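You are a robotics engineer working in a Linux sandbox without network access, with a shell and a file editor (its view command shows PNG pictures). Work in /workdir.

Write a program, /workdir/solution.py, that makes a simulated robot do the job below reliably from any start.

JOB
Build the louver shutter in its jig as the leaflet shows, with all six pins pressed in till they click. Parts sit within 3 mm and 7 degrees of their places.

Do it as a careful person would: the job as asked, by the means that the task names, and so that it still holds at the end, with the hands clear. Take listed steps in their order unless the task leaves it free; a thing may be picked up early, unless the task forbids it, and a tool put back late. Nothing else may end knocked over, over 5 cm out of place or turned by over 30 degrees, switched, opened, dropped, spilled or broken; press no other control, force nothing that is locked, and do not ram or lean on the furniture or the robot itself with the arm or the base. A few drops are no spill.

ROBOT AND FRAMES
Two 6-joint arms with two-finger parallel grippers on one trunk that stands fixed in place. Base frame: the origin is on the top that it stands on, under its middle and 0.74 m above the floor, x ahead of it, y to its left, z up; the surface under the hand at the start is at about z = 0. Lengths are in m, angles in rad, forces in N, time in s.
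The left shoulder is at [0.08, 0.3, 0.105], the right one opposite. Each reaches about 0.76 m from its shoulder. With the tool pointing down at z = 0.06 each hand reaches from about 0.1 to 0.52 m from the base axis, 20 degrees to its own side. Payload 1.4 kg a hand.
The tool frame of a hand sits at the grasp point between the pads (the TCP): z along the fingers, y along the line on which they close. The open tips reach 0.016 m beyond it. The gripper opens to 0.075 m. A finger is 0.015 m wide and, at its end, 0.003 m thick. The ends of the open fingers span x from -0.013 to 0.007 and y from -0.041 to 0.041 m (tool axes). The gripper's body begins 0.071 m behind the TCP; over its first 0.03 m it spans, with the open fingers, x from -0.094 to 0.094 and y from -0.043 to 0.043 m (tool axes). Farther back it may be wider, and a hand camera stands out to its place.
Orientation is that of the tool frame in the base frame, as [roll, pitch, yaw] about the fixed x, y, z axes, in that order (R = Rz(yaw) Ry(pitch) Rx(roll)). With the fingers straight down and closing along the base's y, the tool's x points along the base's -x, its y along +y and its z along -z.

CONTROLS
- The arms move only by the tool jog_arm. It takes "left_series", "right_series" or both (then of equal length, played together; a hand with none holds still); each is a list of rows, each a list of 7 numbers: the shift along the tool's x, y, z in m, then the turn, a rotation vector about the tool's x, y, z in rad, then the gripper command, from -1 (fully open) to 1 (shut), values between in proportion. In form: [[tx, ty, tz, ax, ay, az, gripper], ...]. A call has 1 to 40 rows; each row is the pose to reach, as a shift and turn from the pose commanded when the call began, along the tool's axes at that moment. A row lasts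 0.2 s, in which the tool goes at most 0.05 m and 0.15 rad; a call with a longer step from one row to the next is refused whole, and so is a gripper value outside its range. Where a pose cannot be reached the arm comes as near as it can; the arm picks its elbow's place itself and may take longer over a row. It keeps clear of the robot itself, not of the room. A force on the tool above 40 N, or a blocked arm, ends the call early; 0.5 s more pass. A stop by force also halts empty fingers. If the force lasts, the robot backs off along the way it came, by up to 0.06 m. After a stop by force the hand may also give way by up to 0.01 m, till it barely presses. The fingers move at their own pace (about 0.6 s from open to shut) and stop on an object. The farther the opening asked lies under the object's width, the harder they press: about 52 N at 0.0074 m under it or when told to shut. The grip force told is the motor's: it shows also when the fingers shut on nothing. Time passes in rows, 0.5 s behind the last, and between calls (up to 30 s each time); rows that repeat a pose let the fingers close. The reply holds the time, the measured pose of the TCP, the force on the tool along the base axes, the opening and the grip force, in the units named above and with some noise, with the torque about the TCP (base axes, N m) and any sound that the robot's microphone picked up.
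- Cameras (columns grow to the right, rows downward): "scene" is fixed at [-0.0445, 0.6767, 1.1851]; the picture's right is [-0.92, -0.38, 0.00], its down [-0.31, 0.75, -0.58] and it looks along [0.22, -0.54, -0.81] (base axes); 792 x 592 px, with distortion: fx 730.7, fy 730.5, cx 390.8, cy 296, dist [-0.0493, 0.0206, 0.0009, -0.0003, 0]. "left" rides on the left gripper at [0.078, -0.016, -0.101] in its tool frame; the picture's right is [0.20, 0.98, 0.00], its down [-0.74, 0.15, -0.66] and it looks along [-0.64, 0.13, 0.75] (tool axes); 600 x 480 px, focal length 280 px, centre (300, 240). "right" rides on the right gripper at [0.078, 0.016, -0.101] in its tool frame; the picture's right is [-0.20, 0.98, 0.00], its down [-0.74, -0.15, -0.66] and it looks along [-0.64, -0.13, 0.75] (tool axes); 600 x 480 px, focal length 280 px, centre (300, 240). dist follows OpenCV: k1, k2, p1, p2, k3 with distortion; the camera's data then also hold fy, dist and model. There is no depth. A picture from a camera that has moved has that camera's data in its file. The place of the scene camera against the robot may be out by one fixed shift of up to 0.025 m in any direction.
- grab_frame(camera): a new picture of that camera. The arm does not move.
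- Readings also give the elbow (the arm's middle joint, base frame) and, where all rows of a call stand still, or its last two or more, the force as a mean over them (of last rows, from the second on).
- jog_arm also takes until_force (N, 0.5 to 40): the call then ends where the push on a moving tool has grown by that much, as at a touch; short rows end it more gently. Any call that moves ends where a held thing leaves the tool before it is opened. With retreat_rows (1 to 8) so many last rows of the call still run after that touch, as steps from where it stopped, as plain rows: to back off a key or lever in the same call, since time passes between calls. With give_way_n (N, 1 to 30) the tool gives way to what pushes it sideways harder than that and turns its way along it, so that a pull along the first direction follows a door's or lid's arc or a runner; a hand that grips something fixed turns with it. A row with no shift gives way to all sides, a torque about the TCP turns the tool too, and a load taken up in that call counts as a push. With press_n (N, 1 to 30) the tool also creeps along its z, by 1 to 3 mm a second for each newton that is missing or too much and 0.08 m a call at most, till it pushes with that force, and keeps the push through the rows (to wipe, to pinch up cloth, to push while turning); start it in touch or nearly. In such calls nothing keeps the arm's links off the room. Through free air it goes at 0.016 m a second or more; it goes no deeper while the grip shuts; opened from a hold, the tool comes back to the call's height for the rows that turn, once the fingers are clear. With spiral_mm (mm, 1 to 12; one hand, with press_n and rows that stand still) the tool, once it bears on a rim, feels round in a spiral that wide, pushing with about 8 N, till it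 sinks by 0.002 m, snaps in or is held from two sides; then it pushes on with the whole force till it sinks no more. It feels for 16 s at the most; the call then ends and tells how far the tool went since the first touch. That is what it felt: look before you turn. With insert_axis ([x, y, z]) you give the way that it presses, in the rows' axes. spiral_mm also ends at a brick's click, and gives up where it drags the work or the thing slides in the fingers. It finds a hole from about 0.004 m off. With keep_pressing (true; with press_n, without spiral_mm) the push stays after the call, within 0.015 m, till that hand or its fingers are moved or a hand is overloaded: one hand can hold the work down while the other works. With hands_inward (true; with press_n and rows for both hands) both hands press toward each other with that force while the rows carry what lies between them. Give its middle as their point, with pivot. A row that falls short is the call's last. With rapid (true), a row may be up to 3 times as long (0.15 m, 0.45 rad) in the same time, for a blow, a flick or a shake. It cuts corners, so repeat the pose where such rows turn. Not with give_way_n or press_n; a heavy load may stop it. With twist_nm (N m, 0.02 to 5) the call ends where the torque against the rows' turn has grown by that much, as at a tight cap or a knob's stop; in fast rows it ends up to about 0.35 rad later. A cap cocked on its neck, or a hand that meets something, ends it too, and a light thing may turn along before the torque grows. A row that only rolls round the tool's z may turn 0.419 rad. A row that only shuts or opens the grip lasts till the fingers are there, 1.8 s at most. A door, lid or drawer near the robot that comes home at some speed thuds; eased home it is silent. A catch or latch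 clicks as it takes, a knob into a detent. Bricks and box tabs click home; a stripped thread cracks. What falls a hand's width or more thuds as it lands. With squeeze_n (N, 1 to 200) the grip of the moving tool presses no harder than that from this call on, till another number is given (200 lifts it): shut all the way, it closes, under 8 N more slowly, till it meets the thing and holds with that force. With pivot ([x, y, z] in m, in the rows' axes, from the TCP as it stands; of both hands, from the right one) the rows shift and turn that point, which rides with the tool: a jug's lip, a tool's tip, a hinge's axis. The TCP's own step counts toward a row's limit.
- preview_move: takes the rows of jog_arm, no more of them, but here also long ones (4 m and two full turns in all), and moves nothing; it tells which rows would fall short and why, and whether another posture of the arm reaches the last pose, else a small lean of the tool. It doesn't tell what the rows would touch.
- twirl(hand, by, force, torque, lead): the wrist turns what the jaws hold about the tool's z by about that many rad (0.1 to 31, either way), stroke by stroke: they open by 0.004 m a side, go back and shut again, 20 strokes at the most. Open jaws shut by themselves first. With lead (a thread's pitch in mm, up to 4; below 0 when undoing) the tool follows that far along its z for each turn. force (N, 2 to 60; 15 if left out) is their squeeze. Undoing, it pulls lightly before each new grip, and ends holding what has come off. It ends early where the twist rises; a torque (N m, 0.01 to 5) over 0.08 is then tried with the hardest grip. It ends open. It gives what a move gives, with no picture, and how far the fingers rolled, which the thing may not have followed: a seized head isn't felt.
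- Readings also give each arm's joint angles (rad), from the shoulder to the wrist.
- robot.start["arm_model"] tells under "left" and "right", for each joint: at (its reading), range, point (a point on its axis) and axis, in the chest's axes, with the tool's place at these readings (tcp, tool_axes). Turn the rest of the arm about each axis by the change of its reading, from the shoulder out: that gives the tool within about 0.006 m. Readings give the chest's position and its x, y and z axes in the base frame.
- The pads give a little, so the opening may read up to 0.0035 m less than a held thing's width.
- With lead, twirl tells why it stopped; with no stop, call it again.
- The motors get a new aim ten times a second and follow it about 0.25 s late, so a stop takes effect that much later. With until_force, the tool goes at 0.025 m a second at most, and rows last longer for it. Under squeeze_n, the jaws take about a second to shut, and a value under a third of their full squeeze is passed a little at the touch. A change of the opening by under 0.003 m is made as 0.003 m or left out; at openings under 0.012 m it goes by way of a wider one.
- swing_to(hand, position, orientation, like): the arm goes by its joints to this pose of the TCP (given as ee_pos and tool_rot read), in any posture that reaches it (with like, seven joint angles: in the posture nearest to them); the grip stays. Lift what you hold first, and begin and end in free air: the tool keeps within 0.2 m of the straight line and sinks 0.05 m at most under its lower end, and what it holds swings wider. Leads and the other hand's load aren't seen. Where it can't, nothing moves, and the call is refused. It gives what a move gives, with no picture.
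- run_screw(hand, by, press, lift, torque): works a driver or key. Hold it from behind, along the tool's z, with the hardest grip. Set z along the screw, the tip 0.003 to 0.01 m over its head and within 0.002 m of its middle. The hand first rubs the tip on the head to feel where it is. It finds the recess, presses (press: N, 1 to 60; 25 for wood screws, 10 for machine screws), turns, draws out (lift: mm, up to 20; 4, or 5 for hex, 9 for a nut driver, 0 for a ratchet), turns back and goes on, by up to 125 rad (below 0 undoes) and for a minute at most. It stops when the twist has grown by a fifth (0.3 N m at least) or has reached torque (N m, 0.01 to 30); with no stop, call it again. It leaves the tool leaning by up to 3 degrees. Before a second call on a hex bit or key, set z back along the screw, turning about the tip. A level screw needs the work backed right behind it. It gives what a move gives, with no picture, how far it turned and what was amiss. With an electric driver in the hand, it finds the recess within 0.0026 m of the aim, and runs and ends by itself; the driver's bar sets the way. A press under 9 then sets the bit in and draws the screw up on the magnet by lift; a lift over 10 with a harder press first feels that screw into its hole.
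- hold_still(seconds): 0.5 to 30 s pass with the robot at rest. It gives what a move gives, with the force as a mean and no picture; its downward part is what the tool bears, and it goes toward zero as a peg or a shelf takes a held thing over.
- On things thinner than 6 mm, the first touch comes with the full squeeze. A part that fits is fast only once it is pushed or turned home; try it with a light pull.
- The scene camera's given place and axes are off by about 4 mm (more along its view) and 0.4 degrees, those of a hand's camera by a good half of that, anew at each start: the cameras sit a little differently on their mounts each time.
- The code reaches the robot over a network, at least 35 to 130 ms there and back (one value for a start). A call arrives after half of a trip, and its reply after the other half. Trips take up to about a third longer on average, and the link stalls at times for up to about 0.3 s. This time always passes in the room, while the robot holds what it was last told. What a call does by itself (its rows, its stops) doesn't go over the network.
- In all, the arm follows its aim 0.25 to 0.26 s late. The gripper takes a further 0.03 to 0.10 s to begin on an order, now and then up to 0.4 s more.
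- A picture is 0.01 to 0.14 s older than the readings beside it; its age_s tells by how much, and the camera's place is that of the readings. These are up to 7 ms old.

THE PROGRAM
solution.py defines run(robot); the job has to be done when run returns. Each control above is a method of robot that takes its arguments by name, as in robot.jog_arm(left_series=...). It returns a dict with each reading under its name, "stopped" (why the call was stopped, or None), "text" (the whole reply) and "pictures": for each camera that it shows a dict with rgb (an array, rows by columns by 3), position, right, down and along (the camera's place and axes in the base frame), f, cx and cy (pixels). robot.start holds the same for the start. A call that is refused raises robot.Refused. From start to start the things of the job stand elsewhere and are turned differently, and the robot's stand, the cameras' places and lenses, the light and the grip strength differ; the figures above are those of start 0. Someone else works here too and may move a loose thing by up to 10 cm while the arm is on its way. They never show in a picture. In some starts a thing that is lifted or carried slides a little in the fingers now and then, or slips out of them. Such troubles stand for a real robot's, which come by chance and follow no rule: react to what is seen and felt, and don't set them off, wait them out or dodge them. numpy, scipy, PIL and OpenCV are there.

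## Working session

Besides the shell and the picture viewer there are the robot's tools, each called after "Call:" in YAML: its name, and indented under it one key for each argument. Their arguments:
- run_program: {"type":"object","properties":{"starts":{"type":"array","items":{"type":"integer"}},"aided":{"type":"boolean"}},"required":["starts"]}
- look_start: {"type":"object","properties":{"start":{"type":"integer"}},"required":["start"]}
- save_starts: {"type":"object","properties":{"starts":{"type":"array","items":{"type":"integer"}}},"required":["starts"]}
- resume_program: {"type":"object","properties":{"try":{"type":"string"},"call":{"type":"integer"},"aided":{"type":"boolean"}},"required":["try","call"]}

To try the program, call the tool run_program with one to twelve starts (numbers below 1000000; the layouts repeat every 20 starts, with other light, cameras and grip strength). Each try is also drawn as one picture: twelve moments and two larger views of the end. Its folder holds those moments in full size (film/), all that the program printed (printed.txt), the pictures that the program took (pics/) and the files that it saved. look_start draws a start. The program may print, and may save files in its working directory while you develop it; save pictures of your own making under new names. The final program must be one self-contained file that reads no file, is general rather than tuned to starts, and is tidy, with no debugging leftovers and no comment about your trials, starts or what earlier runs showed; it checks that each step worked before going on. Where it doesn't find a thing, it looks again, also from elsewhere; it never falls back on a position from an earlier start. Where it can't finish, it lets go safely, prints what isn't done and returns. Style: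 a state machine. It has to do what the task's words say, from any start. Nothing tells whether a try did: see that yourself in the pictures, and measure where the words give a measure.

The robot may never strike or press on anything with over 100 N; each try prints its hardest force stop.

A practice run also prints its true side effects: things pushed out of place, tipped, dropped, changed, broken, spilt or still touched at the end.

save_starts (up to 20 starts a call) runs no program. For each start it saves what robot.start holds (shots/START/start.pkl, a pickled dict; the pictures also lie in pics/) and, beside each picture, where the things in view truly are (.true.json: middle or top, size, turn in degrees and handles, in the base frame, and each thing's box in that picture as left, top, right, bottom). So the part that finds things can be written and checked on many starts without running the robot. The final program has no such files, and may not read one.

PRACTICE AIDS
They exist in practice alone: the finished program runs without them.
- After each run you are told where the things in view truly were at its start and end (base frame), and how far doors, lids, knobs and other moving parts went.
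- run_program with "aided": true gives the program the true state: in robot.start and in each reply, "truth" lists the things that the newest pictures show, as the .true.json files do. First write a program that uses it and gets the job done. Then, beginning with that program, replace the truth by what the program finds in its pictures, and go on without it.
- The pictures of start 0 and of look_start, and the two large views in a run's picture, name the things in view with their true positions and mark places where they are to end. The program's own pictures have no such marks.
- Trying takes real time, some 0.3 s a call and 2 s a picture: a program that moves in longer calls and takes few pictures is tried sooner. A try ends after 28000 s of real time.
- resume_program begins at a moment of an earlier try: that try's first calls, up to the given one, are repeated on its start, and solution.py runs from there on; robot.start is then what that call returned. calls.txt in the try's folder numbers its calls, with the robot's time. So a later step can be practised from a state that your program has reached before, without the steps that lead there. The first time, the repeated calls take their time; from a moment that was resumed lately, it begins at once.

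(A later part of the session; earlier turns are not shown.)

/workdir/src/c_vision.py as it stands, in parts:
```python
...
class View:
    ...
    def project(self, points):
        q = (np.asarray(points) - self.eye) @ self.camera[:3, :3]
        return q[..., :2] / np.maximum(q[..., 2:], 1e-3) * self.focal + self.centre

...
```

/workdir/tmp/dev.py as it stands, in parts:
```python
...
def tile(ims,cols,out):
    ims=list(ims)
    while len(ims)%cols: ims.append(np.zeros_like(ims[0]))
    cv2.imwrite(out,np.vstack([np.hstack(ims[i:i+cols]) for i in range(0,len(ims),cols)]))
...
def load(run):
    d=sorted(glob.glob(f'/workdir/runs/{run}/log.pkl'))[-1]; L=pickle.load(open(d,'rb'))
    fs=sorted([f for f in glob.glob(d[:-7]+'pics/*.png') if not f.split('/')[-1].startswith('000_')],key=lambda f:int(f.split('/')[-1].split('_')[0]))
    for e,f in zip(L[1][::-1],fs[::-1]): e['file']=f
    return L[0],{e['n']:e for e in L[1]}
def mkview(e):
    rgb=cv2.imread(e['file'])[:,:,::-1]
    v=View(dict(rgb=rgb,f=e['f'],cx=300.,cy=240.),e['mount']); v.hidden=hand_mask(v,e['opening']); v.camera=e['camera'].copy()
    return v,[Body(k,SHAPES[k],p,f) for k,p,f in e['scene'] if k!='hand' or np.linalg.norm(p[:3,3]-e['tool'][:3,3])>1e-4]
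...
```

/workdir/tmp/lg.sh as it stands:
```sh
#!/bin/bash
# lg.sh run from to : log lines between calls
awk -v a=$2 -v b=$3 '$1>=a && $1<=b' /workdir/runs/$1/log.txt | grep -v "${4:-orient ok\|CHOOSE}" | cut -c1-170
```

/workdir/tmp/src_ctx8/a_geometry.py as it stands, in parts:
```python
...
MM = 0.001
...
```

```bash
cd /workdir; cat runs/025_start24/printed.txt | tail -20; cd tmp; ./lg.sh 025_start24 0 420 | head -260
```

```text
trouble: the fingers do not have the pin as planned
trouble: the pin lies otherwise than planned for
trouble: the pin lies otherwise than planned for
trouble: the pin lies otherwise than planned for
trouble: the pin lies otherwise than planned for
trouble: the fingers do not have the pin as planned
trouble: the fingers do not have the pin as planned
the shutter is built
0 MODE P
0 FIND_JIG t=0 cpu=0  
2 CALIBRATE t=0 cpu=3  
28 FETCH t=44 cpu=4 strip 1 
28   plan left sides 0.48 [147.0 0.0 27.4] [-0.00 -0.30 -0.96]
30       strip at [147.1 0.1 27.1] ok 130 1.00 156 / 130 1.00 156 [0.1 0.1 -0.3 -0.1 0.1 -0.1]
31    l settle<pick_up<pick_up<fetch miss [-0.4 0.5 -1.9 0.1 0.3 0.2] F [0.3 1.0 -2.1] 0.0461
32    l settle<pick_up<pick_up<fetch miss [0.4 0.0 -0.7 -0.0 0.1 -0.1] F [-2.5 1.5 -1.6] 0.0461
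33       strip at [147.3 0.1 27.3] ok 130 1.00 158 / 130 1.00 158 [0.2 -0.0 0.1 0.0 -0.0 0.0]
34    l pick_up<pick_up<fetch miss [-0.1 -0.2 0.6 -0.1 -0.0 -0.1] F [-0.3 0.7 -0.4] 0.0461
37       strip held ok 97 1.00 124 / 97 1.00 124 [0.9 0.0 -0.6 -0.0 0.1 -0.1]
37 ROUTE t=65 cpu=5 strip 1 
37 FIT t=65 cpu=5 strip 1 
39       strip held ok 94 0.97 116 / 94 0.97 116 [0.0 -0.0 -0.1 -0.0 0.0 -0.0]
40    l settle<approach<strip<fit<fi miss [-0.2 0.4 -0.1 0.0 0.2 -0.2] F [-1.3 2.9 -1.1] 0.031
41       strip held ok 95 0.98 119 / 95 0.98 119 [0.1 -0.0 -0.0 0.0 0.0 -0.0]
42    l push<strip<fit<fit miss [-0.2 -0.6 1.1 -0.2 0.1 0.1] F [0.8 -0.8 1.1] 0.031
44 CHECK t=82 cpu=6 strip 1 
45       strip at [-83.7 -2.1 44.1] ok 120 0.93 131 / 128 1.00 153 [0.3 -2.2 -0.1 -0.1 -0.9 -0.0]
45 JUDGE t=82 cpu=6 strip 1 
45   OFF strip 1 [-2.2 -0.3 -0.1 -0.9 0.1 -0.0] [2.2 0.5]
45 FETCH t=82 cpu=6 strip 2 
45   plan left sides 1.00 [211.0 0.0 27.4] [-0.00 -0.48 -0.88]
47       strip at [210.2 0.2 26.5] ok 119 1.00 150 / 119 1.00 150 [-0.8 0.2 -0.9 0.0 0.4 -0.1]
48    l settle<pick_up<pick_up<fetch miss [-1.6 0.9 -1.4 0.2 0.3 0.1] F [4.7 -2.6 1.6] 0.0461
49    l settle<pick_up<pick_up<fetch miss [2.1 -1.4 2.1 -0.3 -0.5 0.1] F [2.3 -0.6 0.2] 0.0461
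50    l settle<pick_up<pick_up<fetch miss [0.0 -0.2 -0.3 0.1 0.1 -0.1] F [1.4 -0.8 0.0] 0.0461
51       strip at [210.4 0.1 26.7] ok 116 1.00 145 / 116 1.00 145 [0.2 -0.0 0.1 0.0 -0.0 -0.0]
52    l pick_up<pick_up<fetch miss [-1.3 0.4 -0.8 0.2 0.1 -0.0] F [-1.2 0.9 -0.8] 0.0461
55       strip held ok 83 0.92 93 / 82 0.93 90 [-1.8 0.1 -1.5 -0.0 -0.1 -0.0]
55 ROUTE t=103 cpu=7 strip 2 
55 FIT t=103 cpu=7 strip 2 
57       strip held ok 85 0.94 93 / 85 0.94 94 [0.0 -0.0 0.0 0.0 0.0 0.0]
58    l settle<approach<strip<fit<fi miss [-1.3 1.3 -0.4 0.2 0.2 0.1] F [2.1 -0.2 0.2] 0.031
59    l settle<approach<strip<fit<fi miss [-1.1 0.9 -1.1 0.2 0.2 -0.1] F [-0.4 0.1 -1.9] 0.031
60    l settle<approach<strip<fit<fi miss [0.3 -0.5 0.5 0.0 -0.1 -0.0] F [-2.8 1.8 -1.9] 0.031
61       strip held ok 88 0.98 95 / 86 0.97 95 [0.0 0.0 -0.0 -0.0 -0.0 -0.0]
62    l push<strip<fit<fit miss [1.6 -1.1 1.2 -0.2 -0.4 -0.1] F [-3.0 2.3 -1.2] 0.031
64 CHECK t=126 cpu=8 strip 2 
65       strip at [84.0 1.7 46.2] ok 102 0.86 109 / 110 0.94 130 [0.5 2.4 2.0 0.2 0.3 0.1]
65 JUDGE t=126 cpu=8 strip 2 
65   OFF strip 2 [2.4 -0.5 2.0 0.3 -0.2 0.1] [2.4 2.8]
65 PRESS t=126 cpu=8 strip 2 
68    l settle<press<press miss [-0.2 -0.5 0.5 -0.1 -0.1 -0.1] F [2.0 -1.2 1.5] 0.0
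69    l press<press miss [-1.1 0.4 2.7 0.1 0.2 -0.0] F [-3.9 2.4 3.5] 0.0
70 CHECK t=139 cpu=8 strip 2 
71       strip at [84.3 -0.8 44.6] ok 205 0.98 231 / 209 1.00 237 [0.4 -0.5 0.4 -0.0 -0.8 0.0]
71 JUDGE t=139 cpu=9 strip 2 
71   OFF strip 2 [-0.5 -0.4 0.4 -0.8 0.0 0.0] [0.5 0.8]
71 SEARCH t=139 cpu=9 pin 1 
74   FOUND pin [54.4 -469.7 7.4] [25 -87 25] doubt 0.0
74   FOUND pin [250.5 -451.4 7.6] [-120 -13 -121] doubt 0.1
74   FOUND pin [-59.0 -440.6 19.4] [10 -90 9] doubt 0.2
74 SEARCH t=147 cpu=12 pin 1 
76   FOUND pin [217.1 -317.8 19.3] [97 -46 97] doubt 0.3
76 SEARCH t=152 cpu=17 pin 1 
78   FOUND pin [-7.7 -202.2 19.5] [-71 -68 -71] doubt 0.1
78 SEARCH t=162 cpu=22 pin 1 
80   FOUND pin [237.0 -445.1 19.6] [-122 -11 -121] doubt 0.0
80   FOUND pin [165.9 -232.9 19.5] [119 -16 119] doubt 0.2
80 FETCH t=170 cpu=29 pin 1 
80   plan right shank 0.94 [237.0 -445.1 19.6] [0.33 0.06 -0.94]
82       pin at [236.8 -444.9 19.5] [0.98 0.19 -0.02] [-0.2 0.1 -0.2 -0.1 0.6 0.5]
83    r settle<pick_up<pick_up<fetch miss [0.6 0.0 0.8 0.0 -0.1 0.2] F [-0.2 -0.4 0.2] 0.0212
84       pin at [236.8 -444.6 19.4] [0.98 0.18 -0.02] [-0.0 0.4 -0.1 -0.0 0.4 -0.2]
85    r pick_up<pick_up<fetch miss [0.9 -0.6 0.3 -0.1 -0.1 0.1] F [0.7 -0.8 0.9] 0.0212
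88       pin held FAILED 7 0.70 3 / 9 1.00 6 [0.0 -0.0 -0.0 0.0 0.0 0.0]
88       pin held FAILED 10 0.91 9 [0.0 -0.0 -0.0 0.0 0.0 0.0]
88 ROUTE t=195 cpu=34 pin 1 
88 HAND_OVER t=195 cpu=34 pin 1 
88   plan end 0.09 [62.3 73.2 101.7] [0.04 -0.75 -0.66]
90       pin held FAILED 10 1.00 10 / 9 0.90 9 [0.0 -0.0 0.0 -0.0 0.0 -0.0]
90       pin held FAILED 9 0.90 9 [0.0 -0.0 0.0 -0.0 0.0 -0.0]
92       pin at [63.5 70.2 101.5] ok 40 0.95 36 / 42 1.00 39 [-1.1 0.2 -0.6 0.0 -0.1 0.0]
93    l settle<hand_over<hand_over<r miss [0.0 0.5 -1.0 0.3 -0.2 0.0] F [-1.9 -0.1 -0.6] 0.0241
94    l settle<hand_over<hand_over<r miss [-0.2 -0.5 -0.2 0.0 -0.2 -0.0] F [-0.3 0.6 -0.2] 0.0241
95       pin at [63.6 70.8 101.7] ok 46 0.96 44 / 47 0.98 45 [-0.3 -0.1 -0.5 0.1 -0.1 -0.0]
96    l hand_over<hand_over miss [-0.6 -0.5 0.5 -0.2 0.1 -0.2] F [-1.9 -0.3 0.1] 0.0241
100 ROUTE t=222 cpu=35 pin 1 
101 FIT t=228 cpu=35 pin 1 
103       pin held ok 43 0.98 39 / 42 0.95 38 [-1.0 -0.0 -0.1 -0.0 -0.8 0.0]
104    l settle<approach<pin<fit<fit< miss [-0.1 -0.4 -0.2 0.1 0.3 -0.1] F [0.8 -0.2 1.2] 0.0137
105       pin held ok 40 0.91 31 / 40 0.93 31 [0.1 0.0 0.0 -0.0 -0.1 0.0]
105       strip at [-83.5 -1.9 44.1] ok 116 0.96 118 / 116 0.96 117 [-0.2 0.6 0.0 0.0 -0.0 0.1]
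106    l push<pin<fit<fit miss [-0.7 -0.3 0.6 0.1 0.1 -0.1] F [-1.2 1.3 2.7] 0.0137
107    l click<pin<fit<fit miss [-1.0 0.1 2.4 -0.1 -0.0 -0.0] F [-1.4 1.5 10.4] 0.0137
108    TEXT ['heard: snap']
108    l click<pin<fit<fit miss [-0.4 0.4 1.7 -0.2 -0.0 -0.1] F [-1.9 0.1 8.9] 0.0137
111 CHECK t=254 cpu=35 pin 1 
111 FETCH t=254 cpu=36 pin 2 
111   plan right shank 0.94 [-7.7 -202.2 19.5] [0.01 0.34 -0.94]
114       pin at [-7.8 -202.4 19.4] [0.07 1.00 -0.00] [-0.1 -0.1 -0.1 -0.2 0.0 -1.7]
115    r settle<pick_up<pick_up<fetch miss [-0.3 -0.6 -0.4 -0.1 0.0 0.3] F [-2.0 -0.9 -0.9] 0.0205
116       pin at [-7.6 -202.1 19.1] [0.07 1.00 0.00] [0.2 0.3 -0.3 0.3 -0.1 0.1]
117    r pick_up<pick_up<fetch miss [-0.9 -0.4 -0.2 -0.1 0.1 0.1] F [-2.3 -1.0 -1.0] 0.0205
120       pin held FAILED 9 0.90 5 / 8 0.89 7 [-0.0 -0.0 0.0 -0.0 -0.0 -0.0]
120       pin held FAILED 8 0.80 5 [-0.0 -0.0 0.0 0.0 -0.0 0.0]
120 ROUTE t=276 cpu=39 pin 2 
120 HAND_OVER t=276 cpu=39 pin 2 
120   plan end 0.09 [-47.9 -120.8 120.9] [-0.35 -0.73 -0.58]
122       pin held FAILED 7 0.78 4 / 5 0.62 1 [-0.0 0.0 -0.0 -0.0 0.0 0.0]
122       pin held FAILED 9 0.90 6 [-0.0 0.0 0.0 0.0 -0.0 0.0]
124       pin at [-48.5 -122.6 119.6] ok 40 0.98 36 / 40 1.00 38 [0.3 -0.4 -0.0 -0.1 0.0 0.0]
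125    l settle<hand_over<hand_over<r miss [0.2 -0.2 0.9 -0.2 -0.1 0.1] F [2.0 -0.8 1.2] 0.0245
126       pin at [-48.0 -121.9 119.6] ok 45 0.94 42 / 46 0.98 44 [-0.4 0.1 -0.7 0.1 -0.1 -0.0]
127    l hand_over<hand_over miss [-1.2 0.1 0.9 -0.3 0.1 -0.2] F [3.4 -1.6 -0.2] 0.0245
131 ROUTE t=300 cpu=40 pin 2 
132 FIT t=305 cpu=40 pin 2 
134       pin held ok 39 0.91 28 / 41 0.95 33 [0.1 -0.0 0.4 -0.1 -0.8 0.0]
135    l settle<approach<pin<fit<fit< miss [-0.2 0.2 0.3 -0.1 -0.1 0.1] F [0.4 0.3 -0.5] 0.0137
136       pin held ok 40 0.93 30 / 40 0.91 32 [0.0 -0.1 0.0 -0.0 -0.1 0.0]
136       strip at [84.9 -1.1 44.6] ok 142 0.95 139 / 144 0.97 155 [0.1 -0.8 -0.1 -0.0 0.0 0.0]
137    l push<pin<fit<fit miss [-0.5 0.0 1.3 -0.1 0.2 0.1] F [-1.1 -0.1 1.8] 0.0137
138    l click<pin<fit<fit miss [-0.9 0.2 3.6 -0.4 -0.0 0.1] F [1.1 -0.8 8.2] 0.0137
139    TEXT ['heard: snap']
139    l click<pin<fit<fit miss [-1.1 -0.2 3.2 -0.3 0.1 0.0] F [-2.3 0.5 6.8] 0.0137
142 CHECK t=330 cpu=40 pin 2 
142 FETCH t=330 cpu=41 pin 3 
142   plan right shank 0.52 [54.4 -469.7 7.4] [0.14 0.09 -0.99]
145       pin at [54.8 -469.2 7.5] [-0.85 -0.53 0.01] [0.3 0.5 0.2 -0.0 0.2 0.1]
146    r settle<pick_up<pick_up<fetch miss [-0.3 -0.1 -0.4 0.0 0.1 -0.2] F [-0.4 0.6 -0.7] 0.0137
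147       pin at [54.8 -469.5 7.6] [-0.85 -0.53 0.01] [0.0 -0.2 0.1 -0.1 -0.1 0.1]
148    r pick_up<pick_up<fetch miss [-1.9 2.1 6.0 0.2 0.2 -0.3] F [0.8 -0.7 17.9] 0.0137
151 RECOVER t=356 cpu=47 pin 3 the fingers do not have the pin as planned
154 FETCH t=360 cpu=49 pin 3 
154   plan right shank 1.24 [165.9 -232.9 19.5] [0.33 -0.09 -0.94]
156       pin at [165.7 -233.6 19.6] [0.98 -0.19 -0.01] [-0.2 -0.6 0.1 0.3 0.8 3.8]
157    r settle<pick_up<pick_up<fetch miss [-0.5 0.2 -0.1 0.0 0.0 -0.2] F [-4.1 -1.0 -1.5] 0.014
158       pin at [165.7 -233.8 19.6] [0.98 -0.19 -0.01] [-0.0 -0.3 -0.0 -0.2 -0.5 0.1]
159    r pick_up<pick_up<fetch miss [-0.3 0.3 -0.2 0.1 0.1 0.1] F [-0.7 -1.0 -0.6] 0.014
162       pin held FAILED 8 0.89 6 / 8 1.00 6 [0.0 0.0 0.0 -0.0 0.0 -0.0]
162       pin held FAILED 8 1.00 7 [0.0 0.0 0.0 0.0 0.0 0.0]
162 ROUTE t=380 cpu=53 pin 3 
162 HAND_OVER t=380 cpu=53 pin 3 
162   plan end 0.37 [-23.5 -43.0 103.1] [-0.27 -0.69 -0.67]
164       pin held FAILED 8 0.89 5 / 7 0.78 5 [-0.0 0.0 -0.0 -0.0 0.0 -0.0]
164       pin held FAILED 6 0.60 1 [0.0 0.0 -0.0 -0.0 -0.0 0.0]
166       pin at [-21.7 -44.2 102.9] ok 41 0.91 34 / 44 0.98 38 [-2.3 0.2 -1.5 -0.0 -0.1 0.0]
167    l settle<hand_over<hand_over<r miss [0.6 0.2 -1.1 0.2 -0.1 0.0] F [-1.1 0.1 -0.6] 0.0245
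168    l settle<hand_over<hand_over<r miss [0.2 -0.0 0.8 -0.1 0.0 0.1] F [0.2 0.8 0.1] 0.0245
169       pin at [-20.7 -43.2 103.2] ok 45 0.85 33 / 47 0.89 36 [-0.8 -0.4 -1.2 0.1 -0.1 -0.0]
170    l hand_over<hand_over miss [0.7 -0.2 0.7 -0.2 0.0 -0.1] F [1.1 -1.3 0.9] 0.0245
174 ROUTE t=408 cpu=54 pin 3 
175 FIT t=413 cpu=54 pin 3 
177       pin held ok 44 0.88 31 / 43 0.88 31 [0.3 -0.0 -0.0 -0.0 -1.5 0.0]
178    l settle<approach<pin<fit<fit< miss [-0.3 -0.4 -0.0 -0.1 0.0 0.1] F [-1.2 3.5 -1.8] 0.0137
179       pin held ok 36 0.72 22 / 40 0.80 22 [0.1 -0.0 0.0 -0.0 -0.2 0.0]
179       strip at [-83.9 -1.3 44.1] ok 75 0.87 66 / 80 0.93 72 [-0.1 0.4 0.0 0.0 -0.0 -0.1]
180    l push<pin<fit<fit miss [0.0 0.6 1.1 -0.1 -0.1 0.1] F [1.8 -2.3 4.5] 0.0137
181    l click<pin<fit<fit miss [-0.3 0.7 3.8 -0.5 -0.1 -0.1] F [1.4 -3.0 8.7] 0.0137
182    l click<pin<fit<fit miss [-0.3 0.4 5.8 -0.1 0.1 -0.1] F [0.7 -0.5 8.9] 0.0137
183    l click<pin<fit<fit miss [-0.2 0.6 6.9 -0.3 0.1 -0.0] F [-2.0 4.7 9.0] 0.0137
184    TEXT ['heard: snap']
184    l click<pin<fit<fit miss [-0.7 0.4 6.3 -0.4 -0.0 -0.2] F [-1.4 4.5 7.9] 0.0137
187 CHECK t=449 cpu=55 pin 3 
187 FETCH t=449 cpu=57 pin 4 
187   plan right head 0.47 [54.8 -469.5 7.6] [0.37 0.04 -0.93]
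190       pin at [45.8 -468.6 7.4] [-0.90 -0.43 -0.00] [-9.0 0.9 -0.2 0.5 -0.7 -6.7]
190 RECOVER t=463 cpu=63 pin 4 the pin lies otherwise than planned for
193 FETCH t=473 cpu=66 pin 4 
193   plan right shank 0.52 [45.8 -468.6 7.4] [0.16 0.08 -0.98]
195       pin at [45.8 -467.9 7.2] [-0.91 -0.42 0.02] [0.1 0.7 -0.2 -0.7 1.2 -0.2]
196    r settle<pick_up<pick_up<fetch miss [-0.2 0.1 -0.6 0.1 0.2 0.0] F [-0.5 -0.4 -0.2] 0.0137
197       pin at [39.9 -470.9 10.1] [0.65 0.37 -0.66] [-6.0 -3.0 2.9 -55.6 -31.0 -163.4]
198 RECOVER t=502 cpu=78 pin 4 the pin lies otherwise than planned for
201 FETCH t=505 cpu=78 pin 4 
201   plan right shank 0.40 [39.9 -470.9 10.1] [0.17 0.08 -0.98]
203       pin at [46.6 -468.3 7.5] [-0.87 -0.50 0.00] [6.8 2.6 -2.6 -54.2 -33.4 -168.3]
203 RECOVER t=507 cpu=82 pin 4 the pin lies otherwise than planned for
206 FETCH t=514 cpu=85 pin 4 
206   plan right head 0.47 [46.6 -468.3 7.5] [0.38 0.03 -0.93]
208       pin at [45.7 -468.4 7.4] [-0.91 -0.42 -0.00] [-1.0 -0.1 -0.1 0.1 -0.2 -5.2]
209    r settle<pick_up<pick_up<fetch miss [-1.9 -1.0 -0.6 -0.3 0.2 0.4] F [0.3 -1.1 -0.7] 0.0238
210    TEXT ['right hand out of reach, approached as far as the arm can: row 1 (row 1: joint 6 at its end (1 is at the shoulder); short by 0.004 m and 0.052 rad)']
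211    r settle<pick_up<pick_up<fetch miss [-1.9 -1.0 -0.8 -0.2 0.2 0.4] F [-0.4 0.0 -0.3] 0.0238
212    TEXT ['right hand out of reach, approached as far as the arm can: row 1 (row 1: joint 6 at its end (1 is at the shoulder); short by 0.004 m and 0.035 rad)']
213    r settle<pick_up<pick_up<fetch miss [-1.1 -1.6 -0.3 -0.0 0.1 0.2] F [1.4 0.5 -0.7] 0.0238
214    TEXT ['right hand out of reach, approached as far as the arm can: row 1 (row 1: joint 6 at its end (1 is at the shoulder); short by 0.005 m and 0.052 rad)']
215    r settle<pick_up<pick_up<fetch miss [-1.2 -1.7 -0.4 0.1 0.0 0.3] F [0.8 -0.7 -0.1] 0.0238
216       pin at [45.7 -468.6 7.5] [-0.90 -0.44 -0.01] [0.0 -0.1 0.1 0.2 -0.2 1.0]
217    r pick_up<pick_up<fetch miss [1.0 1.7 0.4 -0.2 -0.0 0.0] F [-0.9 0.5 -0.3] 0.0238
220       pin held ok 36 0.62 6 / 37 0.71 16 [-0.5 0.1 0.6 0.0 0.6 -0.0]
220 ROUTE t=554 cpu=99 pin 4 
220 HAND_OVER t=554 cpu=101 pin 4 
220   plan shank 0.17 [-78.2 -87.2 103.5] [-0.36 -0.59 -0.72]
223       pin held ok 53 0.91 40 / 52 0.90 38 [0.3 0.1 0.2 0.0 0.1 -0.0]
225       pin at [-79.8 -87.4 102.0] ok 32 0.94 29 / 33 0.97 29 [-0.3 0.4 0.1 0.1 0.1 -0.2]
226    l settle<hand_over<hand_over<r miss [-0.1 0.8 0.0 -0.0 -0.2 -0.1] F [1.8 -1.9 0.5] 0.0216
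227       pin at [-79.8 -87.6 101.6] ok 31 0.78 16 / 32 0.82 17 [-0.1 0.2 0.4 0.0 0.0 -0.1]
228    l hand_over<hand_over miss [0.2 -0.2 0.3 -0.3 -0.1 -0.1] F [-1.7 1.8 -0.7] 0.0216
232 ROUTE t=591 cpu=102 pin 4 
233 HAND_OVER t=599 cpu=103 pin 4 
233   plan end 0.09 [57.8 -54.5 99.6] [0.52 0.76 -0.39]
235       pin held ok 42 0.75 28 / 51 0.91 42 [0.1 0.1 -0.9 0.0 5.8 -0.0]
237       pin at [55.1 -53.7 99.9] ok 32 0.84 21 / 32 0.84 23 [0.4 0.3 -0.2 -0.1 -0.0 0.0]
238    r settle<hand_over<hand_over<r miss [-2.5 1.5 -0.2 0.1 0.2 0.3] F [0.3 -0.3 0.2] 0.0234
239    r settle<hand_over<hand_over<r miss [-1.7 1.7 0.8 0.2 0.1 0.1] F [-0.1 0.2 -2.2] 0.0234
240    r settle<hand_over<hand_over<r miss [-1.0 1.0 1.5 0.4 -0.0 0.1] F [-1.0 0.3 -0.6] 0.0234
241    r settle<hand_over<hand_over<r miss [-1.3 1.0 0.3 0.0 0.1 -0.1] F [0.2 -0.7 -0.5] 0.0234
242       pin at [54.1 -53.8 99.4] ok 41 0.93 33 / 40 0.93 33 [0.9 -0.6 -0.3 -0.0 -0.0 0.0]
243    r hand_over<hand_over miss [-0.8 -0.7 -1.5 -0.1 0.1 0.1] F [1.1 1.3 0.1] 0.0234
247 ROUTE t=632 cpu=104 pin 4 
248 FIT t=637 cpu=104 pin 4 
250       pin held ok 26 0.60 8 / 33 0.79 19 [-1.8 0.3 1.8 0.0 -0.7 -0.0]
251    r settle<approach<pin<fit<fit< miss [0.6 1.1 0.3 0.2 -0.1 -0.2] F [-0.5 -0.3 -0.6] 0.0137
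252    r settle<approach<pin<fit<fit< miss [0.2 0.7 -0.0 0.1 -0.1 0.0] F [-1.2 -0.7 -2.0] 0.0137
253       pin held ok 35 0.81 21 / 35 0.85 26 [-0.1 0.1 0.1 -0.0 -0.1 0.0]
253       strip at [85.7 -1.2 44.7] ok 143 0.95 157 / 143 0.95 157 [0.0 0.1 0.1 0.0 -0.0 -0.2]
254    r push<pin<fit<fit miss [-1.3 -0.2 0.9 -0.1 0.3 0.2] F [-4.2 -2.7 -0.1] 0.0137
255    r click<pin<fit<fit miss [-1.6 -0.1 3.4 -0.1 -0.1 0.2] F [-0.1 -0.7 7.0] 0.0137
256    r click<pin<fit<fit miss [-1.6 -0.3 5.1 -0.0 -0.3 0.2] F [-1.2 -0.2 10.7] 0.0137
257    TEXT ['heard: snap']
257    r click<pin<fit<fit miss [-1.5 -0.0 4.5 -0.1 -0.2 0.2] F [-2.2 -1.8 7.5] 0.0137
260 CHECK t=669 cpu=104 pin 4 
260 MAKE_ROOM t=669 cpu=107 pin 5 
260 FETCH t=669 cpu=108 pin 5 
260   plan right head 0.17 [-59.1 -440.5 19.2] [0.33 0.09 -0.94]
262       pin at [-58.7 -440.6 19.5] [-0.99 -0.17 -0.00] [0.4 -0.1 0.3 0.1 0.0 -5.1]
262 RECOVER t=681 cpu=115 pin 5 the pin lies otherwise than planned for
265 FETCH t=691 cpu=117 pin 5 
265   plan right shank 1.50 [-58.7 -440.6 19.5] [-0.00 0.00 -1.00]
267       pin at [-58.5 -440.0 19.6] [-0.99 -0.16 0.01] [0.2 0.6 0.1 -0.4 0.6 -0.4]
268    r settle<pick_up<pick_up<fetch miss [-0.3 0.1 -0.2 0.0 -0.1 0.2] F [0.6 0.0 0.9] 0.009
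269       pin at [-58.6 -440.1 19.6] [-0.99 -0.15 0.01] [-0.1 -0.1 -0.0 0.0 0.1 -1.0]
270    r pick_up<pick_up<fetch miss [-3.3 1.7 6.5 0.1 0.5 0.3] F [3.5 0.7 27.2] 0.009
273 RECOVER t=728 cpu=132 pin 5 the fingers do not have the pin as planned
276 FETCH t=731 cpu=134 pin 5 
276   plan right shank 1.50 [-58.6 -440.1 19.6] [-0.01 -0.00 -1.00]
278       pin at [-58.5 -440.6 19.5] [-0.99 -0.16 0.02] [0.2 -0.5 -0.1 0.0 0.4 0.7]
279    r settle<pick_up<pick_up<fetch miss [0.1 0.4 -0.8 -0.0 0.1 -0.1] F [-0.6 0.3 0.0] 0.0101
280       pin at [-58.5 -440.9 19.6] [-0.99 -0.14 0.01] [-0.0 -0.3 0.1 0.1 -0.5 -1.1]
281    r pick_up<pick_up<fetch miss [-2.8 1.8 5.9 0.3 0.6 0.2] F [2.3 0.8 24.1] 0.0101
284 RECOVER t=759 cpu=146 pin 5 the fingers do not have the pin as planned
287 FETCH t=762 cpu=150 pin 5 
287   plan right shank 1.65 [-58.5 -440.9 19.6] [0.31 0.21 -0.93]
289       pin at [-58.5 -440.4 19.6] [-0.99 -0.16 0.01] [0.0 0.5 0.0 0.0 0.0 1.4]
290    r settle<pick_up<pick_up<fetch miss [0.2 0.0 -0.1 -0.1 -0.1 -0.1] F [-0.7 -0.2 0.8] 0.0101
291       pin at [-58.4 -440.4 19.6] [-0.99 -0.16 0.02] [0.1 -0.0 0.0 -0.1 0.6 -0.0]
292    r pick_up<pick_up<fetch miss [-0.0 0.2 0.5 -0.0 -0.1 0.3] F [2.2 -2.3 -1.0] 0.0101
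295       pin held ok 50 0.89 36 / 51 0.91 43 [0.4 0.3 -0.9 0.0 1.0 0.0]
295 ROUTE t=791 cpu=162 pin 5 
295 HAND_OVER t=791 cpu=163 pin 5 
295   plan end 0.82 [27.3 -51.3 103.2] [0.69 -0.40 -0.60]
297       pin held ok 49 0.88 38 / 48 0.86 38 [-0.0 0.1 -0.0 -0.0 0.2 -0.0]
299       pin at [26.5 -53.2 100.6] ok 43 0.84 29 / 44 0.86 31 [0.5 -1.9 -0.5 0.0 -0.0 -0.0]
300    l settle<hand_over<hand_over<r miss [-1.2 0.5 -1.3 0.5 0.1 -0.2] F [0.0 -0.8 0.4] 0.0245
301    l settle<hand_over<hand_over<r miss [0.3 0.1 0.5 -0.2 0.1 -0.0] F [-0.1 -0.7 0.5] 0.0245
302       pin at [26.8 -51.6 100.7] ok 47 0.81 33 / 54 0.93 37 [1.5 0.1 -0.4 -0.1 -0.1 0.0]
303    l hand_over<hand_over miss [0.3 -0.1 0.5 0.0 0.0 0.2] F [-1.3 2.5 0.0] 0.0245
307 ROUTE t=821 cpu=164 pin 5 
308 FIT t=824 cpu=164 pin 5 
310       pin held ok 50 0.89 39 / 50 0.93 39 [0.4 -0.1 0.3 -0.1 -0.8 0.0]
311    l settle<approach<pin<fit<fit< miss [0.9 0.9 -0.1 0.2 -0.0 -0.0] F [-1.8 0.9 -1.8] 0.0137
312    l settle<approach<pin<fit<fit< miss [-0.0 -0.3 -0.0 -0.0 -0.0 -0.1] F [1.9 -0.6 0.0] 0.0137
313       pin held ok 50 0.89 33 / 51 0.91 38 [0.0 0.0 -0.0 -0.1 -0.2 0.0]
313       strip at [-83.7 -1.1 44.1] ok 123 0.94 123 / 123 0.94 125 [0.0 0.4 -0.0 0.0 -0.0 -0.1]
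314    l push<pin<fit<fit miss [-1.1 0.3 0.9 0.2 0.0 -0.0] F [-1.5 4.0 2.5] 0.0137
315    l click<pin<fit<fit miss [-1.0 0.6 2.8 -0.0 -0.2 -0.1] F [-2.0 4.2 10.9] 0.0137
316    TEXT ['heard: snap']
316    l click<pin<fit<fit miss [-0.5 0.7 2.7 -0.0 0.0 -0.0] F [-0.4 0.8 9.5] 0.0137
```

```bash
cd /workdir/tmp; cat d3.py; sed -n 1,167p ../src/b_model.py
```

```text
from dev import *
# d3.py cols start:call:x,y,z ... crops about a world point
ims=[]; cache={}
for a in sys.argv[2:]:
    s,ns,p=a.split(':'); p=np.array(list(map(float,p.split(','))))*MM
    if s not in cache: cache[s]=load(s if '_' in s else '022_start'+s)[1]
    for n in ns.split(','):
        v,S=mkview(cache[s][int(n)]); c=np.clip(v.project(p),32,v.size-33).astype(int)
        im=cv2.resize(v.rgb[c[1]-32:c[1]+32,c[0]-32:c[0]+32,::-1][::-1,::-1].astype(np.uint8),None,fx=3,fy=3,interpolation=cv2.INTER_CUBIC)
        cv2.putText(im,'%s:%s %d,%d'%(s[-2:],n,p[0]*1e3,p[1]*1e3),(3,12),0,0.42,(0,0,255),1); ims.append(im)
tile(ims,int(sys.argv[1]),'a.png')


# ---------------------------------------------------------------- the kit
# The world frame is the jig's: its origin lies on the table under the middle of the shutter,
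# x points away from the robot and y to its left.

BOARD_TOP, FRAME_TOP, BLOCK_TOP = 12.0, 40.7, 27.7                  # mm
STRIP_TOP = FRAME_TOP + 7
BLOCK_MIDDLE = (161.8, -320.0)
LIPS = [first - 24.49 * k for first in (128.54, -41.92) for k in range(5)]      # left bay, right bay
FRAME_PLAY = spread((0.7, 0.7, 0.001), (0.001, 0.001, 0.2))


def jig_shape():
    shape = Shape(WOOD).add_box((-117.5, 240.8), (-449, 449), (0, BOARD_TOP), top_only=True)
    x, y = BLOCK_MIDDLE

    def add_block(across, along, top):
        shape.add_box(across, along, (BOARD_TOP, top), top_only=True)

    add_block((x - 45, x + 45), (y - 75, y + 75), BLOCK_TOP)
    for s in SIDES:
        for k in (-1, 0, 1):
            shape.add_hole((x + 25 * s, y + 50 * k, BLOCK_TOP), 3.2)
        add_block((x - 25, x + 25), (320 + 45.1 * s, 320 + 54.9 * s), 21.5)
        add_block((126.8, 232), (115 * s, 125 * s), 23.4)
        for t in SIDES:
            add_block((47.1 * t, 62.9 * t), (230 * s, 430 * s), 24.3)
            add_block((101.4 * t, 114.9 * t), (110 * s, 160 * s), 25.4)
            add_block((55 * t, 94.7 * t), (186.3 * s, 200.9 * s), 25.4)
    return shape


def frame_shape():
    shape = Shape(BLUE)
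    inner, back, outer, bay, end, pocket = 67.9, 76.9, 100.1, 155.1, 184.9, 14.26
    low, top, end_top = BOARD_TOP, FRAME_TOP, 44.4
    for s in SIDES:
        shape.add_box((s * inner, s * outer), (-end, end), (low, top), edges=False)
        shape.add_box((-inner, inner), (s * bay, s * end), (low, end_top), edges=False)
        shape.add_edge((s * outer, -end, top), (s * outer, end, top), Z, s * X)
        shape.add_edge((s * outer, -end, low), (s * outer, end, low), -Z, s * X)
        shape.add_edge((s * inner, -bay, low), (s * inner, bay, low), -Z, -s * X)
        shape.add_edge((s * back, -pocket, top), (s * back, pocket, top), Z, -s * X, recess=True)
        for k in (-1, 0, 1):
            shape.add_hole((84 * s, 170 * k, top), 2.96)
        for t in SIDES:
            y = s * (end if t > 0 else bay)
            shape.add_edge((s * inner, t * end, top), (s * outer, t * end, top), Z, t * Y)
            shape.add_edge((s * inner, t * pocket, top), (s * back, t * pocket, top), Z, -t * Y, recess=True)
            shape.add_edge((s * outer, t * end, low), (s * outer, t * end, top), s * X, t * Y)
            shape.add_edge((-inner, y, end_top), (inner, y, end_top), Z, s * t * Y)
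            shape.add_edge((-inner, y, low), (inner, y, low), -Z, s * t * Y)
        for k, lip in enumerate(LIPS):
            shape.add_edge((s * inner, lip, top), (s * back, lip, top), Z, -Y, recess=True, step=2.5)
            shape.add_edge((s * back, lip, top), (s * back, lip - 7, top), Z, -s * X, recess=True)
            shape.add_edge((s * inner, lip + 1, top), (s * inner, lip + (10 if k % 5 else 25), top), Z, -s * X, step=2.5)
    return shape


def plank(material, length, width, height):
    return Shape(material, 1.5 if material == CREAM else 0.7).add_box((-length / 2, length / 2), (-width / 2, width / 2), (-height / 2, height / 2))


def strip_shape():
    shape = plank(BLUE, 370, 32, 7)
    for k in (-1, 0, 1):
        for face in (Z, -Z):
            shape.add_hole(170 * k * X + 3.5 * face, 3.5, face)
    return shape


def place(x, y, z, rotation=None):
    return pose(np.array([x, y, z]) * MM, rotation)


# Every long part has its length along its own x; the fingers close along its y.
SLAT, RAIL, STRIP = plank(CREAM, 152, 5, 31), plank(BLUE, 152, 28, 26), strip_shape()
LEAFLET = Shape(CREAM).add_box((0, 60), (-215, 215), (0, 300), edges=False)
WALL = Shape(WOOD).add_box((-600, 600), (-700, -600), (0, 900), edges=False)
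# A pin has its origin under its head and its z from the point to the head.
PIN = Shape(CREAM).add_turned((0, 7.5), (8, 7.5), (9.3, 6), (10.2, 3.5), (10.5, 0)).add_turned((-15.5, 1.1), (-11.8, 2.8), (0, 2.8))
LENGTHWISE = turn(90 * DEG * Z)
RAIL_SEAT = place(0, 0, 27.9)
SLAT_SEATS = [place(0, lip + 7.3, 27.4, turn(45 * DEG * X)) for lip in LIPS]
STRIP_SEATS = [place(84 * s, 0, FRAME_TOP + 3.5, LENGTHWISE) for s in SIDES]
PIN_SEATS = [place(84 * s, 170 * k, STRIP_TOP) for k in (1, -1, 0) for s in SIDES]


# ---------------------------------------------------------------- the hand (tool frame, mm)

TIP = 15.5 * MM                             # how far the fingers reach beyond the tool point
TIP_CORNERS = np.array([(-5 * MM, 0, TIP), (7 * MM, 0, TIP)])
FULL_OPENING = 75 * MM
FINGER_FRONT = 7.0
FINGER_LEVELS = np.array([                  # z, x of the back edge, thickness
    (15.5, -5, 2.8), (-2.2, -19.7, 5.8), (-12, -28.6, 7.5), (-35.6, -53, 17.3),
    (-45.6, -84, 21.5), (-50, -94, 23.3), (-71, -94, 27)])
FINGER_OUTLINE = np.array([                 # as the hand's camera sees it; y counts from the pad
    (7.11, 23.27, -50), (7.08, 7.51, -12.06), (7, 2.73, 15.04), (7, 0, 14.79),
    (-4.49, 0, 14.91), (-19.68, 0.27, -2.2), (-50.13, 2.44, -35.6)])
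HAND_BOXES = (((-94, 20), (-45, 45), (-101, -71)), ((-80, 0), (-35, 35), (-200, -101)), ((20, 98), (-30, 30), (-124, -96)))
WRIST = np.array([(90 * np.cos(a), 90 * np.sin(a), -186) for a in np.arange(12) * np.pi / 6]) * MM     # with its motors
HAND_CORNERS = np.array([corner for box in HAND_BOXES for corner in product(*box)]) * MM


def finger_slice(z, side, opening, step=None):
    """Points round a finger at one level: its corners, or a point every step mm."""
    back, thickness = (np.interp(-z, -FINGER_LEVELS[:, 0], FINGER_LEVELS[:, k]) for k in (1, 2))
    count = 2 if step is None else int((FINGER_FRONT - back) / step) + 2
    return [(x, side * (opening / MM / 2 + y), z) for x in np.linspace(back, FINGER_FRONT, count) for y in (0, thickness)]


@lru_cache(maxsize=None)
def hand_points(opening_mm):
    levels = (15.5, 12, 8, 4, 0, -5, -12, -20, -28, -35.6, -45.6, -50, -60)
    points = [p for side in SIDES for z in levels for p in finger_slice(z, side, opening_mm * MM, 4 + (15.5 - z) / 6)]
    points += [p for box in HAND_BOXES for p in product(*(np.linspace(*span, n) for span, n in zip(box, (5, 4, 2))))]
    return np.array(points) * MM


@lru_cache(maxsize=None)
def hand_shape(opening_mm):
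    shape = Shape(GREY)
    levels = (15.5, 12, 8, 4, 0, -6, -13, -22, -35.6, -50, -71)
    for side, (high, low) in product(SIDES, zip(levels, levels[1:])):
        corners = np.array(finger_slice((2 * low + high) / 3, side, opening_mm * MM))
        shape.add_box(corners[[0, -1], 0], corners[[0, -1], 1], (low, high), edges=False)
    for box in HAND_BOXES:
        shape.add_box(*box, edges=False)
    return shape


def hand_mask(view, opening):
    """The pixels that the hand covers in a view given in its tool frame."""
    mask = np.zeros(view.rgb.shape[:2], np.uint8)
    hulls = [finger_slice(a, side, opening) + finger_slice(b, side, opening)
             for side in SIDES for a, b in zip(FINGER_LEVELS[:, 0], FINGER_LEVELS[1:, 0])]
    hulls += [list(product((-94, 20), (-47, 47), (-101, -68))), list(product((-94, 12), (-60, 60), (-110, -76))),
              list(product((-94, 12), (0, 50), (-71, -62))), list(product((-94, 12), (-50, 0), (-71, -62)))]
    for hull in hulls:
        cv2.fillConvexPoly(mask, cv2.convexHull(np.rint(view.project(np.array(hull) * MM)).astype(np.int32)), 1)
    return cv2.dilate(mask, np.ones((5, 5))) > 0


def clearance(points, bodies, table=True):
    """Distance from each point to the nearest of the bodies or the table."""
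    flat = points.reshape(-1, 3)
    nearest = flat[:, 2] + (0 if table else 1)
    for body in bodies if len(flat) else ():
        local = ((flat - body.pose[:3, 3]) @ body.pose[:3, :3]).T
        bounds = local.min(1), local.max(1)
        for low, high in body.shape.boxes:
            if np.max(np.maximum(low - bounds[1], bounds[0] - high)) < 0.04:
                outside = np.maximum(low[:, None] - local, local - high[:, None])
                distance = np.sqrt(np.sum(np.maximum(outside, 0) ** 2, 0)) + np.minimum(outside.max(0), 0)
                nearest = np.minimum(nearest, distance)
    return np.minimum(nearest, 0.04).reshape(points.shape[:-1])


def kit():
    """The work place with the frame in its jig, and the long parts where the jig has their holders."""
    return ([Body("jig", jig_shape(), fixed=True), Body("frame", frame_shape(), fixed=True),
             Body("leaflet", LEAFLET, place(238, 0, 0, turn(30 * DEG * Y))), Body("wall", WALL),
             Body("rail", RAIL, place(162, 320, 34.8, LENGTHWISE))]
            + [Body("slat", SLAT, place(0, s * (250 + 40 * k), 27.5)) for s in (1, -1) for k in range(5)]
            + [Body("strip", STRIP, place(x, 0, 27.4, LENGTHWISE)) for x in (147, 211)])
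```

```bash
cd /workdir/tmp; export OMP_NUM_THREADS=1; rm -f a.png; sed -i 's/c=np.clip(v.project(p),32,v.size-33)/c=np.clip(v.project(p),32,v.size-33)/' d3.py; cat > d4.py <<'E'
from dev import *
# d4.py cols half scale run:calls:x,y,z
ims=[]; cache={}; H=int(sys.argv[2]); SC=float(sys.argv[3])
for a in sys.argv[4:]:
    s,ns,p=a.split(':'); p=np.array(list(map(float,p.split(','))))*MM
    if s not in cache: cache[s]=load(s)[1]
    for n in ns.split(','):
        v,S=mkview(cache[s][int(n)]); c=np.clip(v.project(p),H,v.size-H-1).astype(int)
        im=cv2.resize(v.rgb[c[1]-H:c[1]+H,c[0]-H:c[0]+H,::-1][::-1,::-1].astype(np.uint8),None,fx=SC,fy=SC,interpolation=cv2.INTER_CUBIC)
        cv2.putText(im,'%s:%s %d,%d'%(s[-2:],n,p[0]*1e3,p[1]*1e3),(3,12),0,0.42,(0,0,255),1); ims.append(im)
tile(ims,int(sys.argv[1]),'a.png')
E
python3 d4.py 3 55 3.5 025_start24:147,190,197:54.8,-469.5,7.6 025_start24:269,280,291:-58.6,-440,19.6
```

```text
(no output)
```

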